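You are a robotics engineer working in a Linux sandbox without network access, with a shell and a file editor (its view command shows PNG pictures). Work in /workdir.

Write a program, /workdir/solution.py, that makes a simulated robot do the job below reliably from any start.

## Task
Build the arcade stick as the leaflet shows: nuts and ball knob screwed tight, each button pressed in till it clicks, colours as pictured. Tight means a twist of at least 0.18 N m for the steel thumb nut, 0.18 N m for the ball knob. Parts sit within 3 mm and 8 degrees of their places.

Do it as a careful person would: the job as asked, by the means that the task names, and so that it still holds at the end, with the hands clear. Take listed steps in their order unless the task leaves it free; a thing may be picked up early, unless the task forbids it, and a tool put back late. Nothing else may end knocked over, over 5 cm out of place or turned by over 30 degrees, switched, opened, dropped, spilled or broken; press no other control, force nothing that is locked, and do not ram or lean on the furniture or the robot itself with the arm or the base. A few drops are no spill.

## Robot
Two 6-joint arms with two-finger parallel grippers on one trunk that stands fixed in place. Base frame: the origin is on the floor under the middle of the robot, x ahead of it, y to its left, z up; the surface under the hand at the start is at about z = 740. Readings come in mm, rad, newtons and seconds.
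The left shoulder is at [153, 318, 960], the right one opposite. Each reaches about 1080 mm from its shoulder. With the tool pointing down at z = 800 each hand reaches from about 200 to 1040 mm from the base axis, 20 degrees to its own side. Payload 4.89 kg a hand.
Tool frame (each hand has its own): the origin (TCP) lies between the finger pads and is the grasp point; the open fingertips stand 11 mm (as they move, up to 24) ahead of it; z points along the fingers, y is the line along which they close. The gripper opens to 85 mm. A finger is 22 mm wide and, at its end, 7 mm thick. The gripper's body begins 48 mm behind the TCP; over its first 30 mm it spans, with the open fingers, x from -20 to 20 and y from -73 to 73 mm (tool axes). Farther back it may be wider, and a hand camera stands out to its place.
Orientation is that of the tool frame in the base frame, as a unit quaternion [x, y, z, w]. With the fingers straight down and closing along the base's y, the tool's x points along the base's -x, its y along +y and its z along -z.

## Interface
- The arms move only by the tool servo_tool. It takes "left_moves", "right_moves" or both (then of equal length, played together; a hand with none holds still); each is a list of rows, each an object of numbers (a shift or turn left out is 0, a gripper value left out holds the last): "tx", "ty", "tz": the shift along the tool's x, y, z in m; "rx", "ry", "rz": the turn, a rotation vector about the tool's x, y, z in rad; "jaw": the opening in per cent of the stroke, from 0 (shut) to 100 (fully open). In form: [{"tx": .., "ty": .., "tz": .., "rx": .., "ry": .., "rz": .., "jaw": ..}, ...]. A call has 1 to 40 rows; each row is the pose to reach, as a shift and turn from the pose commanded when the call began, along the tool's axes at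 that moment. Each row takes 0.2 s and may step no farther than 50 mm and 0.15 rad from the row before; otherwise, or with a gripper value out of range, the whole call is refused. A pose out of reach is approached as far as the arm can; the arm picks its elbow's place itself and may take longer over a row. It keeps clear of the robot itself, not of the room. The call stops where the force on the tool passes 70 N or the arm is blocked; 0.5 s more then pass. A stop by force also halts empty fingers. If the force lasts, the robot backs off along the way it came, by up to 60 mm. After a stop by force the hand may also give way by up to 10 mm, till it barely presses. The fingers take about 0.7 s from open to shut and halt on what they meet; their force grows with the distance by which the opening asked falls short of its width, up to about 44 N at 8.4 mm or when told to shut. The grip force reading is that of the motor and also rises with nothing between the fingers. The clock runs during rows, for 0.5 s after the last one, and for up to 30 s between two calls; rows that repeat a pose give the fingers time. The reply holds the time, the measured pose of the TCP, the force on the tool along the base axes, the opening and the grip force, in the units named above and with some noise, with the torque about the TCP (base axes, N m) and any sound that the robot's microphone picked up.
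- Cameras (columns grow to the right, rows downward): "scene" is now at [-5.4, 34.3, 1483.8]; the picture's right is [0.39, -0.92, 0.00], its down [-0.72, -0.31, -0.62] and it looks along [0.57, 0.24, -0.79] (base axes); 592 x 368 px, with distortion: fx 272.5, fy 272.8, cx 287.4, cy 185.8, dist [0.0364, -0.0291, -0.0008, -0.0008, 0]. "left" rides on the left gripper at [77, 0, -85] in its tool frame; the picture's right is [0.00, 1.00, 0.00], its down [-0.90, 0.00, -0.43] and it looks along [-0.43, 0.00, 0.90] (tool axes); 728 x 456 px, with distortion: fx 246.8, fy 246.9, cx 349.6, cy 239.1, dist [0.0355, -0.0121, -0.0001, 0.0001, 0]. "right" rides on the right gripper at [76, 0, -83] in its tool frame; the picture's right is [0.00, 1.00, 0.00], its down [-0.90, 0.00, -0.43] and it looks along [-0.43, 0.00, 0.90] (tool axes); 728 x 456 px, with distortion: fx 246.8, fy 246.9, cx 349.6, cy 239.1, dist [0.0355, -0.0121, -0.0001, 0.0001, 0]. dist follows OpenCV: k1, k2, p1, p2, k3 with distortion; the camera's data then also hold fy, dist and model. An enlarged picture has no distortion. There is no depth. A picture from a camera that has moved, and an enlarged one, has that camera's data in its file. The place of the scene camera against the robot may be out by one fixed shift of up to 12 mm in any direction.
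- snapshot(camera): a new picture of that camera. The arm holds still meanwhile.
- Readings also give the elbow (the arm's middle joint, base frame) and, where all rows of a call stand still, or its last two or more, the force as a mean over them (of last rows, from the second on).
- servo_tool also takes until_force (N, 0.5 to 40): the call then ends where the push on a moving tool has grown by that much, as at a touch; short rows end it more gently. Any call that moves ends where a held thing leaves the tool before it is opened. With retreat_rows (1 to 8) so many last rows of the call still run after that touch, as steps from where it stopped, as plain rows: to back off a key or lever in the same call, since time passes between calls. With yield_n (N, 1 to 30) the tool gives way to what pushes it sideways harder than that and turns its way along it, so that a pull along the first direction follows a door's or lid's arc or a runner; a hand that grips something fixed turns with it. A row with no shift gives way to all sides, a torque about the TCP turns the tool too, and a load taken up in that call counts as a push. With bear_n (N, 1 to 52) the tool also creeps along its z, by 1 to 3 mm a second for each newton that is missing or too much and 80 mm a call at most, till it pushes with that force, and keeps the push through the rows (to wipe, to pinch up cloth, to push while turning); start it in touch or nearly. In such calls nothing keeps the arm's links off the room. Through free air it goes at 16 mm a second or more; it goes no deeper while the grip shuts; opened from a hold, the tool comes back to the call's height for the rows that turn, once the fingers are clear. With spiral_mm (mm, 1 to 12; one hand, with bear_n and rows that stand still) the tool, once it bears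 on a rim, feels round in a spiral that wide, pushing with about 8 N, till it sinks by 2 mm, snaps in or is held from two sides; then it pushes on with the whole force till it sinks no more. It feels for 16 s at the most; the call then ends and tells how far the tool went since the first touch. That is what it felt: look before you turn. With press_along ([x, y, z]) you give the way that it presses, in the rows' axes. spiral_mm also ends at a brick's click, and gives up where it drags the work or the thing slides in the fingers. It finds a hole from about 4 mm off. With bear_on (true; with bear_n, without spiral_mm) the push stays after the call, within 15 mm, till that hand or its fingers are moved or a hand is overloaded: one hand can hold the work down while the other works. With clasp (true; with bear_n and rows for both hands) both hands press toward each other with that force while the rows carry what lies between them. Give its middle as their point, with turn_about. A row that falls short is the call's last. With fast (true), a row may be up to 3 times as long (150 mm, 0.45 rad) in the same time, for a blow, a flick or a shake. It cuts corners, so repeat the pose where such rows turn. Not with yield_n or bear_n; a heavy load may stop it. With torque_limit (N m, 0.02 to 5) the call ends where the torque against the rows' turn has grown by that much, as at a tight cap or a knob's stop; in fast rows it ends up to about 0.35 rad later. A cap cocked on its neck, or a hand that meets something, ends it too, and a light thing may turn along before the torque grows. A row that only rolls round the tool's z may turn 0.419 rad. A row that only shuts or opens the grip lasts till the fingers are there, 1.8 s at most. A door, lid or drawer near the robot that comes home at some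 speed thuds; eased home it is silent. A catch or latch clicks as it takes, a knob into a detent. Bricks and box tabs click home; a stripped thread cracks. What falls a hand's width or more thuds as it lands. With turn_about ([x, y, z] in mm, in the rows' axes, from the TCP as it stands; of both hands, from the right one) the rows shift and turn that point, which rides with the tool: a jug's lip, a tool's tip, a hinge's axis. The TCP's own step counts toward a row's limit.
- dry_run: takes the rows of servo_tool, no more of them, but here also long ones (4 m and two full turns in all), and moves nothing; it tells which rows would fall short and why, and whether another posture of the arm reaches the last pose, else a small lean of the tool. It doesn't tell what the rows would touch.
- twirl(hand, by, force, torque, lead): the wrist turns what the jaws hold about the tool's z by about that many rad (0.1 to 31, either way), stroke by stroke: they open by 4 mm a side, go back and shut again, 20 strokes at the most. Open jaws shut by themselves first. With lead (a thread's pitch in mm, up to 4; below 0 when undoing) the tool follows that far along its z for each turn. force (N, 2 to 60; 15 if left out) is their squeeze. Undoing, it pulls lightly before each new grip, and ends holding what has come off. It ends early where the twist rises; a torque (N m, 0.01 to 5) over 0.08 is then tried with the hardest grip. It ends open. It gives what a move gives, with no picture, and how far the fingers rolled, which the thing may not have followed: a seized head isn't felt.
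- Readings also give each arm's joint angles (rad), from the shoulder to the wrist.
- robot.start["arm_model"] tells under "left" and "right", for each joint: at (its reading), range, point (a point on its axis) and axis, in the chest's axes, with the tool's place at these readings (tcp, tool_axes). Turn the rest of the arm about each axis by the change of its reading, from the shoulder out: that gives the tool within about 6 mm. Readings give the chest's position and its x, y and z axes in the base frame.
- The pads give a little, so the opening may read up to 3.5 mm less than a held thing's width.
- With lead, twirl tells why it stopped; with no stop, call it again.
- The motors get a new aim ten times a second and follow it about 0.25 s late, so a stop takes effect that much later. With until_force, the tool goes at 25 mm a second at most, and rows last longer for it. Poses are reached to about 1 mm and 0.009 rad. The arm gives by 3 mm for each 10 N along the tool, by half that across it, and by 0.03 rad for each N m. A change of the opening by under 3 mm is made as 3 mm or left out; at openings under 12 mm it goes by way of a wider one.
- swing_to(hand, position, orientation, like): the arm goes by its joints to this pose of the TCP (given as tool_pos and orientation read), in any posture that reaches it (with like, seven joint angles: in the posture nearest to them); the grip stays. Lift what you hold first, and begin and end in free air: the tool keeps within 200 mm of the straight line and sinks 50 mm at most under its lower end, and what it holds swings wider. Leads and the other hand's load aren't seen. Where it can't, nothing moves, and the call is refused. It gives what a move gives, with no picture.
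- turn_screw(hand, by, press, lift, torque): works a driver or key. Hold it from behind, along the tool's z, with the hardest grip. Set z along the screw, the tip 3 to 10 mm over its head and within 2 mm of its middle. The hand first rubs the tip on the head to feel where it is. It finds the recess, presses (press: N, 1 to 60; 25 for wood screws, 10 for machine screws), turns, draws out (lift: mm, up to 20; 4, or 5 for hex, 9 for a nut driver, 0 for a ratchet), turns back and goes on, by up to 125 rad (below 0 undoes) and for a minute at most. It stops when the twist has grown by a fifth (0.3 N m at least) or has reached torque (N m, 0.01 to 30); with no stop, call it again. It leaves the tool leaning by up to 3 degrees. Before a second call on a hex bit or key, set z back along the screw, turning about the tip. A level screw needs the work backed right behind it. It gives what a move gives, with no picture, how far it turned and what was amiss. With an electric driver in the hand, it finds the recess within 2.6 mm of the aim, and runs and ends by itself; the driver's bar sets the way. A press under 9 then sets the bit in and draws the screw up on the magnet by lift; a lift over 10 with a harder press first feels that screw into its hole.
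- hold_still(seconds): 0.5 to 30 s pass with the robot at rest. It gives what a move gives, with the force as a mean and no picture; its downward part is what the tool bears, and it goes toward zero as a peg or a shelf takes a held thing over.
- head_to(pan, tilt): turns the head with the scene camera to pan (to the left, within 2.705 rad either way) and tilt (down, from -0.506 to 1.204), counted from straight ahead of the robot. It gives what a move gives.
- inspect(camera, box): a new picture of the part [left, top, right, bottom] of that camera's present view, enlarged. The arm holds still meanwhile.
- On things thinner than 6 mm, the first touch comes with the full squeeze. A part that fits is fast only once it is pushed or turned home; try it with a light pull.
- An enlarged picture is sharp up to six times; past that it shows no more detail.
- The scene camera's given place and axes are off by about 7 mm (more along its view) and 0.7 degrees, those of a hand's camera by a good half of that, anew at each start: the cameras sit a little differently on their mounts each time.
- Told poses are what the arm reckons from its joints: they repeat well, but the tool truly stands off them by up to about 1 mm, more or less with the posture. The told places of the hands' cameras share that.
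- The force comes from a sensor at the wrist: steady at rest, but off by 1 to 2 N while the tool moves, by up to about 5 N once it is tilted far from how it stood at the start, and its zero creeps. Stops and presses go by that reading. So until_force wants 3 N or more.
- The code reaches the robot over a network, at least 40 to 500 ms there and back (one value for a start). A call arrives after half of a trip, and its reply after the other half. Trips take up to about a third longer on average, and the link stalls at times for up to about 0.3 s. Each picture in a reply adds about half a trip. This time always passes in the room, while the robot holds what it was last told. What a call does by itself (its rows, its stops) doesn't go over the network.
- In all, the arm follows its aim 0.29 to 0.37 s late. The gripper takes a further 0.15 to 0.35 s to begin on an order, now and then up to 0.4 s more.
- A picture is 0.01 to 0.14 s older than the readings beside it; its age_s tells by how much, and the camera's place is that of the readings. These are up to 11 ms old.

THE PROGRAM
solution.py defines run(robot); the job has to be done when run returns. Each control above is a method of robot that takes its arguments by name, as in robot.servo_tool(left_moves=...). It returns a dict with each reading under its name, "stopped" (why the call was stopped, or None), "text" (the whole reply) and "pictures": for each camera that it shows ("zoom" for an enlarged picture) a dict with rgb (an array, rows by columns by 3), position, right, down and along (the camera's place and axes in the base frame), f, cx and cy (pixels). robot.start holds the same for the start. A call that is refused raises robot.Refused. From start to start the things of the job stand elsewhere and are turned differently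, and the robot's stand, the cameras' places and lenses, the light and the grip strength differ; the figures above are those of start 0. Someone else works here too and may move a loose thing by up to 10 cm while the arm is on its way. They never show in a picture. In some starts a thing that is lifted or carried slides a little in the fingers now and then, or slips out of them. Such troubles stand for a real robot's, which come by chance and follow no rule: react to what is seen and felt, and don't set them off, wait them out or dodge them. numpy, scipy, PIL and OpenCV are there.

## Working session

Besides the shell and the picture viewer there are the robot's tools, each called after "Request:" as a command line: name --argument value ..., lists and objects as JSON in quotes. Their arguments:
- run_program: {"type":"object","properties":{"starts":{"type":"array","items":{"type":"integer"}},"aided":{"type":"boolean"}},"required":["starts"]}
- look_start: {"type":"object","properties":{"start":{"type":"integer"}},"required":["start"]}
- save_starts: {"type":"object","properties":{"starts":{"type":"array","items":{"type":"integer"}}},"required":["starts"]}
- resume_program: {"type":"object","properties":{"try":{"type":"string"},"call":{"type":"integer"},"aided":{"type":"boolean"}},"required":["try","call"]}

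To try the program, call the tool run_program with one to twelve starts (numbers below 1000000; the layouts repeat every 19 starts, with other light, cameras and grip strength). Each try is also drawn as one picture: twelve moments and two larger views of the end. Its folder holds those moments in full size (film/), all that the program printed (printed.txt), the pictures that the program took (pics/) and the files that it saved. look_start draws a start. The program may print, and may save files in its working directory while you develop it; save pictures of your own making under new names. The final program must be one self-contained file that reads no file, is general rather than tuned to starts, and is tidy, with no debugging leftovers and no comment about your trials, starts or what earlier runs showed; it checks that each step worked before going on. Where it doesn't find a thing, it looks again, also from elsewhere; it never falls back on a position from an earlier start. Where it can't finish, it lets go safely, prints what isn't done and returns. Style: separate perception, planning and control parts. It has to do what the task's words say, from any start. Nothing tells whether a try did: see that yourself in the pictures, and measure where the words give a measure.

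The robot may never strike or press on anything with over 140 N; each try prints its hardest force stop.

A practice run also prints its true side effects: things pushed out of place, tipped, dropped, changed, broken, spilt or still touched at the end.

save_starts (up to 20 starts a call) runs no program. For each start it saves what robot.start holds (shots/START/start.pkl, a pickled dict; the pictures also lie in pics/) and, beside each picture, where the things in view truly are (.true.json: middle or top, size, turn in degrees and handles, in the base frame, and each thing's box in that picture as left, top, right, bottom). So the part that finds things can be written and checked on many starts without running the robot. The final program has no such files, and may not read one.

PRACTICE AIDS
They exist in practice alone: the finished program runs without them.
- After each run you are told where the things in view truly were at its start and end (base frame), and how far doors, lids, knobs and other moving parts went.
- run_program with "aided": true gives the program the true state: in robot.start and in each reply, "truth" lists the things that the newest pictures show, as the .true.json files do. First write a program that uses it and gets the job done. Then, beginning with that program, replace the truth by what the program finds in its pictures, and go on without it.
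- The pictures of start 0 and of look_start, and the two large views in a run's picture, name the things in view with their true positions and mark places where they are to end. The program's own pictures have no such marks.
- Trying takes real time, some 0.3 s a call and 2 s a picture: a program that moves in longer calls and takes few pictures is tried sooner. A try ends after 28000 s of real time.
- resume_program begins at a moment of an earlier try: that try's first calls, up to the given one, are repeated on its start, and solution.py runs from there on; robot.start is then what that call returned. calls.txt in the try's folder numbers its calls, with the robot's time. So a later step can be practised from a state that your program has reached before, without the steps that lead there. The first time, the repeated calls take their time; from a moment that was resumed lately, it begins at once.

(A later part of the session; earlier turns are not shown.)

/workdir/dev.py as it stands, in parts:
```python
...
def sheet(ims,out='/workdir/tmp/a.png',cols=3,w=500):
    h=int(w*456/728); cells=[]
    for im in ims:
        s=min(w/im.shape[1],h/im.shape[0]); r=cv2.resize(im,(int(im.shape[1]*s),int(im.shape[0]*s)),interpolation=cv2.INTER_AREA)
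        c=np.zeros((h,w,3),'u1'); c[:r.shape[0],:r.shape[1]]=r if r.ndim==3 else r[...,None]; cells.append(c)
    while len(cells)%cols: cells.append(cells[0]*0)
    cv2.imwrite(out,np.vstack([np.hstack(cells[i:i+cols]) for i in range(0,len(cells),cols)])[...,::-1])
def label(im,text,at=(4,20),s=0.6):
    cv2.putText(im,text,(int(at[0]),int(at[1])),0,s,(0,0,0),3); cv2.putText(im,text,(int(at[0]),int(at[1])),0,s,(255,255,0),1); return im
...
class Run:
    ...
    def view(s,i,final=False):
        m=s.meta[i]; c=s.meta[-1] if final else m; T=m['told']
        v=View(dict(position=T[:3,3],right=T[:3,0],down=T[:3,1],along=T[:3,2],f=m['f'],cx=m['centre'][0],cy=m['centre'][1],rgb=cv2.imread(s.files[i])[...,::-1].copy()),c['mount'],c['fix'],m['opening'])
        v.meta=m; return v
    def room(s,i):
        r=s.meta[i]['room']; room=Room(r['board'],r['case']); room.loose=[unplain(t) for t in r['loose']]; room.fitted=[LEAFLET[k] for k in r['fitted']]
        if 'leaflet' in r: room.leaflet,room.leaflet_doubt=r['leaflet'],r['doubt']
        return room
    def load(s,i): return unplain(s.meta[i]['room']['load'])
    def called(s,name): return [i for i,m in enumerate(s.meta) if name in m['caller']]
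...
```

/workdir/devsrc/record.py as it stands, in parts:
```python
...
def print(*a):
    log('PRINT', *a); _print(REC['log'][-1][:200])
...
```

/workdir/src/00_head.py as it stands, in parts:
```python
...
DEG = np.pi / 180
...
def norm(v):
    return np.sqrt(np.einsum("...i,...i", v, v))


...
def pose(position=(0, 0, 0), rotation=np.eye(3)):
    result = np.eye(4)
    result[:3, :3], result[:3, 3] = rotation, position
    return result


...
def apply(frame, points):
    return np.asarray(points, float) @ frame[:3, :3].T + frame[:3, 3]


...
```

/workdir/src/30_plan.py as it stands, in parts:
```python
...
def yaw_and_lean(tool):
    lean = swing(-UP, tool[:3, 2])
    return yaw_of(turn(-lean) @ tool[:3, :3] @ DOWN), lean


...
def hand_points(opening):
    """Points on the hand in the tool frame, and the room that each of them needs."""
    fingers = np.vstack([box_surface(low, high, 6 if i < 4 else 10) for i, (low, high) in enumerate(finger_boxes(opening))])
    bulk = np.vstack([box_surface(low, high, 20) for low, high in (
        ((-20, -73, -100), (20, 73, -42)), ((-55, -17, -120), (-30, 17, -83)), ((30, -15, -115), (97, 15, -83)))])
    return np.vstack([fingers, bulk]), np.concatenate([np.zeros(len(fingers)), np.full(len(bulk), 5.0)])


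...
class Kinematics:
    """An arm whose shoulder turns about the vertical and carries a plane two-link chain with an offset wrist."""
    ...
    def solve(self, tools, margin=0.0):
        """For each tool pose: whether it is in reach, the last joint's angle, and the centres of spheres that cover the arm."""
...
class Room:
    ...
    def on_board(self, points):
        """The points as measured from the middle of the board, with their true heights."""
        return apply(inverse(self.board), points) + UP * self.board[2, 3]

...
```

```bash
cd /workdir; cat > tmp/c3.py <<'E'
exec(open('/workdir/dev.py').read())
import re
for s in (8,9):
    st=pickle.load(open(f'shots/{s}/start.pkl','rb')); K=Kinematics(st['arm_model']['left'],np.array(st['chest position'])); print(K.shoulder)
    r=Run(f'012_start{s}'); calls=[c for c in r.rec['calls'] if c[0]=='servo_tool' and 'left_moves' in c[1]]
    P=lambda rep: pose(rep['left_tool_pos'],Rotation.from_quat(rep['left_orientation']).as_matrix())
    seen=[]
    for a in calls:
        if "robot's body" in a[2]['text']:
            T=P(a[2])
            if any(norm(T[:3,3]-q)<15 for q in seen): continue
            seen.append(T[:3,3]); ok,tw,C=K.solve(T[None]); y,l=yaw_and_lean(T)
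            pts=apply(T,hand_points(60)[0]); d=norm((pts-K.shoulder)[:,:2]); dc=norm((C[0,:10]-K.shoulder)[:,:2])-K.RADII[:10]+12
            print(s,T[:3,3].round(),'yaw %.0f'%(y/DEG),'z',T[:3,2],ok,'hand %.0f'%d.min(),pts[d.argmin()].round(),'arm %.0f'%dc.min(),dc.argmin(),C[0,dc.argmin()].round(),'elbow',a[2]['left_elbow'],np.array(a[2]['left_joint angles']))
E
python3 tmp/c3.py | cut -c1-260 | head -50
```

```text
[ 60.  420.1 959.9]
8 [110. 174. 838.] yaw -6 z [ 0.57  0.44 -0.69] [ True] hand 197 [ 66. 224. 893.] arm 196 8 [  86.  173. 1052.] elbow [57.8, 380.2, 1382.9] [1.44 0.09 0.   2.49 2.1  2.24 1.49]
8 [255. 357. 870.] yaw -3 z [-0.17 -0.13 -0.98] [ True] hand 118 [174. 390. 965.] arm 46 8 [ 150.  458. 1128.] elbow [-161.9, 298.1, 1301.0] [-0.47 -0.64  0.    2.67  1.82  1.53 -0.53]
8 [285. 425. 881.] yaw 34 z [-0.  0. -1.] [ True] hand 141 [196. 382. 964.] arm 29 8 [ 128.  464. 1123.] elbow [-155.0, 245.0, 1281.9] [-0.66 -0.71  0.    2.7   1.99  1.57 -0.06]
8 [203. 563. 874.] yaw 64 z [ 0.   -0.2  -0.98] [ True] hand 119 [147. 500. 971.] arm 48 8 [  71.  520. 1131.] elbow [57.0, 166.9, 1302.2] [-1.53 -0.64  0.    2.66  1.81  1.56 -0.41]
8 [135.  78. 826.] yaw -6 z [ 0.64 -0.15 -0.75] [ True] hand 254 [ 65. 166. 882.] arm 141 8 [ 88. 230. 975.] elbow [77.0, 286.2, 1363.3] [1.39 0.32 0.   2.67 3.33 2.22 1.18]
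8 [170. 122. 850.] yaw 13 z [ 0.54 -0.13 -0.83] [ True] hand 219 [122. 210. 926.] arm 88 8 [ 114.  291. 1013.] elbow [60.0, 403.9, 1385.0] [1.12 0.04 0.   2.78 3.21 2.01 1.25]
8 [266. 439. 921.] yaw 25 z [-0.   -0.16 -0.99] [ True] hand 111 [ 171.  426. 1007.] arm 16 8 [ 105.  471. 1173.] elbow [-119.8, 156.0, 1241.0] [-0.95 -0.85  0.    2.59  1.61  1.48 -0.53]
8 [225. 521. 871.] yaw 55 z [-0.12 -0.18 -0.98] [ True] hand 118 [167. 468. 973.] arm 51 8 [ 101.  515. 1128.] elbow [-15.1, 186.0, 1306.9] [-1.23 -0.62  0.    2.66  1.83  1.62 -0.27]
8 [236. 478. 876.] yaw -15 z [-0.16 -0.16 -0.97] [ True] hand 124 [153. 502. 971.] arm 44 8 [ 116.  498. 1134.] elbow [-69.8, 193.0, 1294.9] [-1.02 -0.66  0.    2.66  1.77  1.63 -1.28]
8 [238. 362. 881.] yaw -12 z [-0.17 -0.14 -0.97] [ True] hand 102 [159. 395. 976.] arm 27 8 [ 131.  455. 1139.] elbow [-186.1, 263.9, 1270.1] [-0.54 -0.75  0.    2.66  1.69  1.54 -0.76]
8 [234. 311. 877.] yaw -42 z [-0.14 -0.14 -0.98] [ True] hand 112 [164. 377. 962.] arm 25 8 [ 135.  436. 1132.] elbow [-213.8, 327.1, 1271.3] [-0.3  -0.75  0.    2.68  1.76  1.48 -1.05]
[ 59.9 420.  960.1]
9 [243. 453. 879.] yaw -0 z [-0.12 -0.12 -0.98] [ True] hand 101 [157. 449. 975.] arm 26 8 [ 112.  479. 1135.] elbow [-106.0, 183.8, 1272.1] [-0.93 -0.75  0.    2.68  1.75  1.6  -0.93]
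9 [247. 374. 880.] yaw -30 z [-0.16 -0.09 -0.98] [ True] hand 110 [170. 418. 972.] arm 32 8 [ 136.  456. 1136.] elbow [-178.9, 272.0, 1279.1] [-0.53 -0.72  0.    2.67  1.76  1.57 -1.06]
9 [258. 358. 878.] yaw -1 z [-0.17 -0.16 -0.97] [ True] hand 120 [176. 388. 972.] arm 49 8 [ 152.  462. 1136.] elbow [-160.9, 292.0, 1299.1] [-0.5  -0.65  0.    2.65  1.78  1.51 -0.52]
9 [223. 324. 875.] yaw -16 z [-0.05  0.16 -0.99] [ True] hand 105 [138. 350. 969.] arm 26 8 [ 137.  412. 1119.] elbow [-220.8, 416.2, 1279.1] [ 0.01 -0.72  0.    2.71  1.93  1.73 -0.26]
9 [106. 568. 831.] yaw 96 z [ 0.36 -0.48 -0.8 ] [ True] hand 103 [ 63. 522. 943.] arm 100 8 [ -30.  543. 1084.] elbow [139.1, 333.2, 1368.1] [-2.25 -0.28  0.    2.66  1.74  1.59 -0.56]
9 [238. 316. 876.] yaw -23 z [-0.16 -0.16 -0.97] [ True] hand 115 [168. 381. 962.] arm 33 8 [ 142.  442. 1132.] elbow [-199.2, 321.2, 1282.0] [-0.34 -0.71  0.    2.67  1.76  1.47 -0.75]
9 [237. 518. 885.] yaw 7 z [-0.   -0.21 -0.98] [ True] hand 121 [143. 508. 971.] arm 38 8 [  90.  505. 1141.] elbow [-4.0, 152.2, 1283.3] [-1.31 -0.7   0.    2.65  1.74  1.52 -1.19]
9 [196. 308. 858.] yaw -25 z [-0.33  0.   -0.94] [ True] hand 104 [148. 363. 964.] arm 58 8 [ 170.  424. 1120.] elbow [-166.1, 388.9, 1319.0] [-0.1  -0.57  0.    2.67  1.76  1.61 -0.54]
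9 [125. 616. 863.] yaw 85 z [ 0.42 -0.23 -0.88] [ True] hand 121 [ 64. 541. 948.] arm 74 8 [ -16.  520. 1121.] elbow [197.0, 269.0, 1333.2] [-2.27 -0.5   0.    2.64  1.68  1.4  -0.83]
9 [132. 592. 857.] yaw 76 z [ 0.4  -0.33 -0.86] [ True] hand 110 [ 85. 527. 957.] arm 77 8 [ -12.  526. 1115.] elbow [182.9, 271.0, 1338.0] [-2.22 -0.47  0.    2.65  1.65  1.46 -0.92]
9 [114. 611. 882.] yaw 74 z [ 0.27 -0.16 -0.95] [ True] hand 110 [ 78. 528. 974.] arm 40 8 [   9.  496. 1142.] elbow [234.1, 210.9, 1287.0] [-2.24 -0.69  0.    2.64  1.65  1.46 -0.96]
9 [156. 609. 877.] yaw 95 z [ 0.   -0.1  -0.99] [ True] hand 134 [150. 520. 970.] arm 41 8 [  49.  512. 1128.] elbow [116.0, 163.1, 1294.0] [-1.76 -0.67  0.    2.67  1.91  1.59 -0.1 ]
9 [145. 274. 870.] yaw -19 z [-0.01  0.33 -0.94] [ True] hand 127 [151. 331. 935.] arm 53 8 [ 141.  354. 1119.] elbow [-136.0, 551.0, 1313.9] [ 0.62 -0.59  0.    2.68  1.88  1.84  0.31]
9 [209. 349. 866.] yaw -65 z [-0.41 -0.01 -0.91] [ True] hand 129 [159. 337. 935.] arm 78 8 [ 187.  448. 1126.] elbow [-133.0, 359.0, 1334.1] [-0.27 -0.5   0.    2.62  1.71  1.68 -1.39]
9 [222. 400. 858.] yaw 27 z [-0.41 -0.   -0.91] [ True] hand 123 [171. 369. 972.] arm 82 8 [ 183.  473. 1116.] elbow [-104.9, 330.8, 1341.8] [-0.46 -0.46  0.    2.64  1.8   1.75  0.05]
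9 [286. 378. 894.] yaw -64 z [-0.04 -0.34 -0.94] [ True] hand 157 [216. 398. 995.] arm 49 8 [ 138.  485. 1148.] elbow [-125.1, 233.0, 1294.1] [-0.76 -0.67  0.    2.62  1.68  1.35 -1.9 ]
9 [222. 530. 889.] yaw -38 z [-0.   -0.34 -0.94] [ True] hand 131 [162. 502. 944.] arm 69 8 [  84.  538. 1150.] elbow [34.1, 184.8, 1313.0] [-1.43 -0.59  0.    2.59  1.65  1.52 -2.1 ]
9 [242. 274. 898.] yaw -70 z [-0.22 -0.33 -0.92] [ True] hand 155 [211. 384. 956.] arm 59 8 [ 167.  446. 1152.] elbow [-177.9, 338.1, 1301.9] [-0.3  -0.63  0.    2.6   1.64  1.32 -1.57]
9 [175. 539. 885.] yaw -59 z [ 0.   -0.34 -0.94] [ True] hand 104 [123. 502. 943.] arm 43 8 [  58.  515. 1147.] elbow [94.0, 151.2, 1287.7] [-1.67 -0.69  0.    2.63  1.59  1.6  -2.69]
9 [201. 542. 882.] yaw -33 z [-0.01 -0.34 -0.94] [ True] hand 123 [145. 509. 938.] arm 64 8 [  72.  536. 1143.] elbow [56.8, 182.9, 1313.2] [-1.53 -0.59  0.    2.61  1.67  1.56 -2.11]
9 [235. 495. 875.] yaw 26 z [ 0.   -0.35 -0.94] [ True] hand 107 [154. 471. 972.] arm 49 8 [  90.  516. 1135.] elbow [9.1, 170.1, 1300.0] [-1.34 -0.64  0.    2.65  1.66  1.49 -0.9 ]
9 [209. 495. 857.] yaw 38 z [-0.08 -0.42 -0.9 ] [ True] hand 98 [132. 487. 959.] arm 62 8 [  88.  531. 1119.] elbow [27.0, 202.0, 1322.9] [-1.39 -0.55  0.    2.67  1.68  1.57 -0.72]
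9 [249. 448. 865.] yaw 20 z [-0.11 -0.34 -0.93] [ True] hand 111 [163. 460. 960.] arm 56 8 [ 119.  511. 1126.] elbow [-49.8, 211.0, 1313.0] [-1.06 -0.59  0.    2.66  1.71  1.5  -0.72]
9 [289. 398. 866.] yaw 20 z [-0.06 -0.34 -0.94] [ True] hand 139 [199. 409. 957.] arm 66 8 [ 147.  500. 1122.] elbow [-87.0, 259.0, 1325.2] [-0.8  -0.54  0.    2.65  1.81  1.38 -0.48]
9 [249. 490. 866.] yaw 5 z [ 0.   -0.45 -0.89] [ True] hand 127 [153. 507. 950.] arm 80 8 [ 102.  545. 1126.] elbow [14.0, 226.1, 1335.9] [-1.3  -0.49  0.    2.62  1.69  1.45 -1.25]
```

```bash
cd /workdir; cat > tmp/v3.py <<'E'
exec(open('/workdir/dev.py').read())
r=Run('012_start2'); I=[i for i in r.called('aim') if r.meta[i]['caller'][-1]=='wide_view']
print(I)
sheet([r.view(i).rgb for i in [2,I[1],I[4],I[6],I[10],I[15]]],cols=2,w=728)
E
python3 tmp/v3.py
```

```text
[19, 23, 29, 33, 37, 41, 45, 49, 53, 57, 61, 65, 69, 73, 77, 81, 85]
```

View /workdir/tmp/a.png

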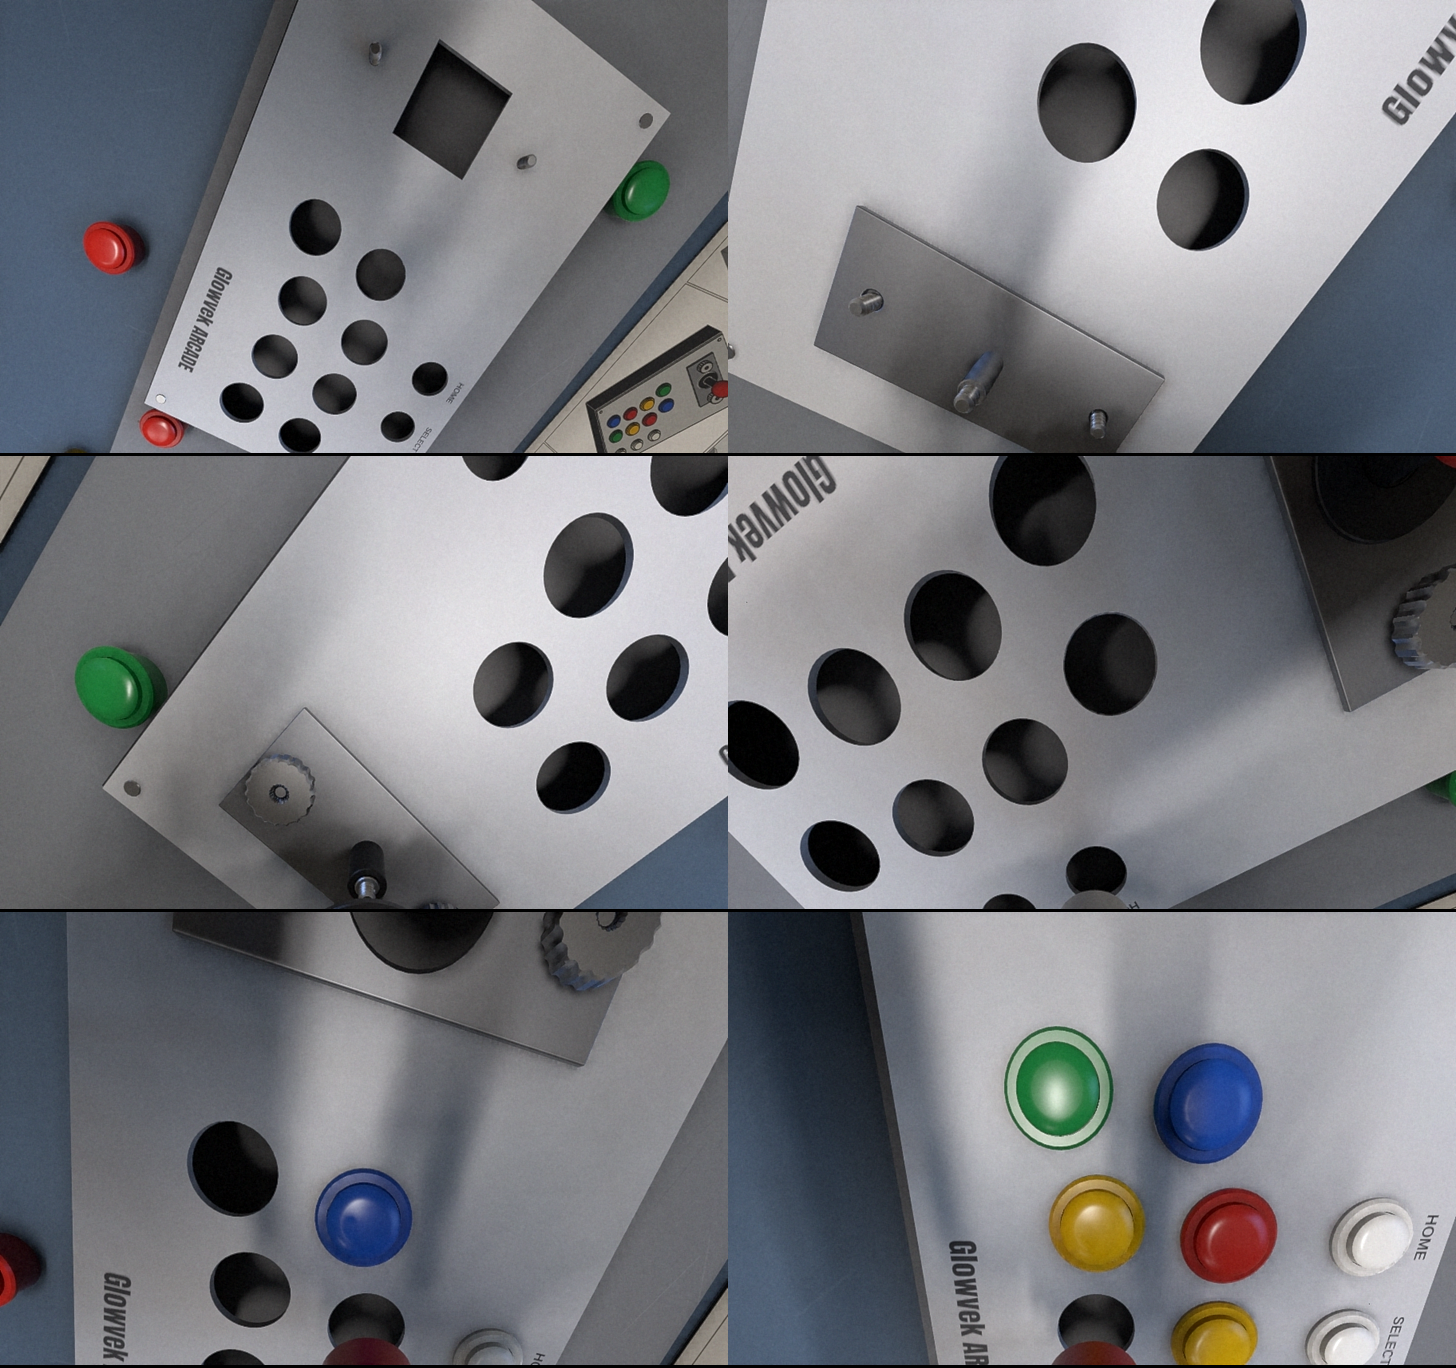

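```bash
cd /workdir; sed -n 63,100p runs/012_start10/log.txt | cut -c1-230; cat > tmp/v4.py <<'E'
exec(open('/workdir/dev.py').read())
r=Run('012_start10'); room=r.room(len(r.meta)-1); ims=[]
for i in range(44,len(r.meta)):
    m=r.meta[i]
    for t in m['truth']:
        if 'nut' in t['name'] and t['centre'][2]<790: print(i,m['caller'][-3:],room.on_board(np.array(t['centre'],float)),t['tilt'])
n=len(r.meta); sheet([label(r.view(i).rgb.copy(),str(i)) for i in range(n-9,n)],cols=3)
E
python3 tmp/v4.py
```

```text
[399 s c138 p46] pick ([703.6 870.8 871.4] <thumb nut [658.  921.3 747.4] t0 s0.69 tr0.70> <place thumb nut -92.00 41.00>)  -> <grip w25.5 o42 lean0 c0.1 putNone>  
[401 s c140 p47] second_look (<thumb nut [658.  921.3 747.4] t0 s0.69 tr0.70> .)  -> <thumb nut [659.1 923.3 746.7] t180 s0.72 tr0.70>  
[401 s c140 p47] pick ([658.5 921.5 819.1] <thumb nut [659.1 923.3 746.7] t180 s0.72 tr0.70> <place thumb nut -92.00 41.00>) RAISED Trouble('the thumb nut lies where the fingers cannot take it')
[401 s c140 p47] PRINT thumb nut: the thumb nut lies where the fingers cannot take it
[401 s c140 p47] recover ()  -> None  
[406 s c142 p48] examine (<thumb nut [659.1 923.3 746.7] t180 s0.72 tr0.00> [-0.  0.  1.])  -> (. (<thumb nut [658.7 923.3 747.3] t180 s0.80 tr0.70>))  
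[406 s c142 p48] locate (thumb nut)  -> (<thumb nut [658.7 923.3 747.3] t180 s0.80 tr0.70> .)  
[406 s c142 p48] pick ([699.1 899.8 879.1] <thumb nut [658.7 923.3 747.3] t180 s0.80 tr0.70> <place thumb nut -92.00 41.00>) RAISED Trouble('the thumb nut lies where the fingers cannot take it')
[406 s c142 p48] PRINT thumb nut: the thumb nut lies where the fingers cannot take it
[406 s c142 p48] recover ()  -> None  
[409 s c144 p49] examine (<thumb nut [658.7 923.3 747.3] t180 s0.80 tr0.00> [-0.  0.  1.])  -> (. (<thumb nut [659.2 923.4 747.3] t180 s0.78 tr0.69>))  
[409 s c144 p49] locate (thumb nut)  -> (<thumb nut [659.2 923.4 747.3] t180 s0.78 tr0.69> .)  
[409 s c144 p49] pick ([698.6 901.1 880.2] <thumb nut [659.2 923.4 747.3] t180 s0.78 tr0.69> <place thumb nut -92.00 41.00>) RAISED Trouble('the thumb nut lies where the fingers cannot take it')
[409 s c144 p49] PRINT thumb nut: the thumb nut lies where the fingers cannot take it
[409 s c144 p49] recover ()  -> None  
[412 s c146 p50] examine (<thumb nut [659.2 923.4 747.3] t180 s0.78 tr0.00> [-0.  0.  1.])  -> (. (<thumb nut [659.4 923.1 747.3] t180 s0.79 tr0.70>))  
[412 s c146 p50] locate (thumb nut)  -> (<thumb nut [659.4 923.1 747.3] t180 s0.79 tr0.70> .)  
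[412 s c146 p50] pick ([700.3 899.6 880.5] <thumb nut [659.4 923.1 747.3] t180 s0.79 tr0.70> <place thumb nut -92.00 41.00>) RAISED Trouble('the thumb nut lies where the fingers cannot take it')
[412 s c146 p50] PRINT thumb nut: the thumb nut lies where the fingers cannot take it
[412 s c146 p50] recover ()  -> None  
[416 s c148 p51] examine (<thumb nut [659.4 923.1 747.3] t180 s0.79 tr0.00> [-0.  0.  1.])  -> (. (<thumb nut [659.3 923.5 747.3] t180 s0.78 tr0.68>))  
[416 s c148 p51] locate (thumb nut)  -> (<thumb nut [659.3 923.5 747.3] t180 s0.78 tr0.68> .)  
[416 s c148 p51] pick ([699.8 900.5 880.5] <thumb nut [659.3 923.5 747.3] t180 s0.78 tr0.68> <place thumb nut -92.00 41.00>) RAISED Trouble('the thumb nut lies where the fingers cannot take it')
[416 s c148 p51] PRINT thumb nut: the thumb nut lies where the fingers cannot take it
[416 s c148 p51] recover ()  -> None  
[416 s c148 p51] Traceback (most recent call last):
  File "solution.py", line 1878, in run
    try: _run(Spy(robot))
         ~~~~^^^^^^^^^^^^
  File "solution.py", line 1805, in run
    builder.add(place)
    ~~~~~~~~~~~^^^^^^^
  File "solution.py", line 1874, in add
    def add(self, place): REC['tag'] = '%d %s' % (LEAFLET.index(place), place.kind.name); log('=====', REC['tag']); _add(self, place); dump()
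                                                                                                                    ~~~~^^^^^^^^^^^^^
  File "solution.py", line 1668, in add
    raise Lost(f"the {place.kind.name} could not be set in its place")
<run_path>.Lost: the thumb nut could not be set in its place
```

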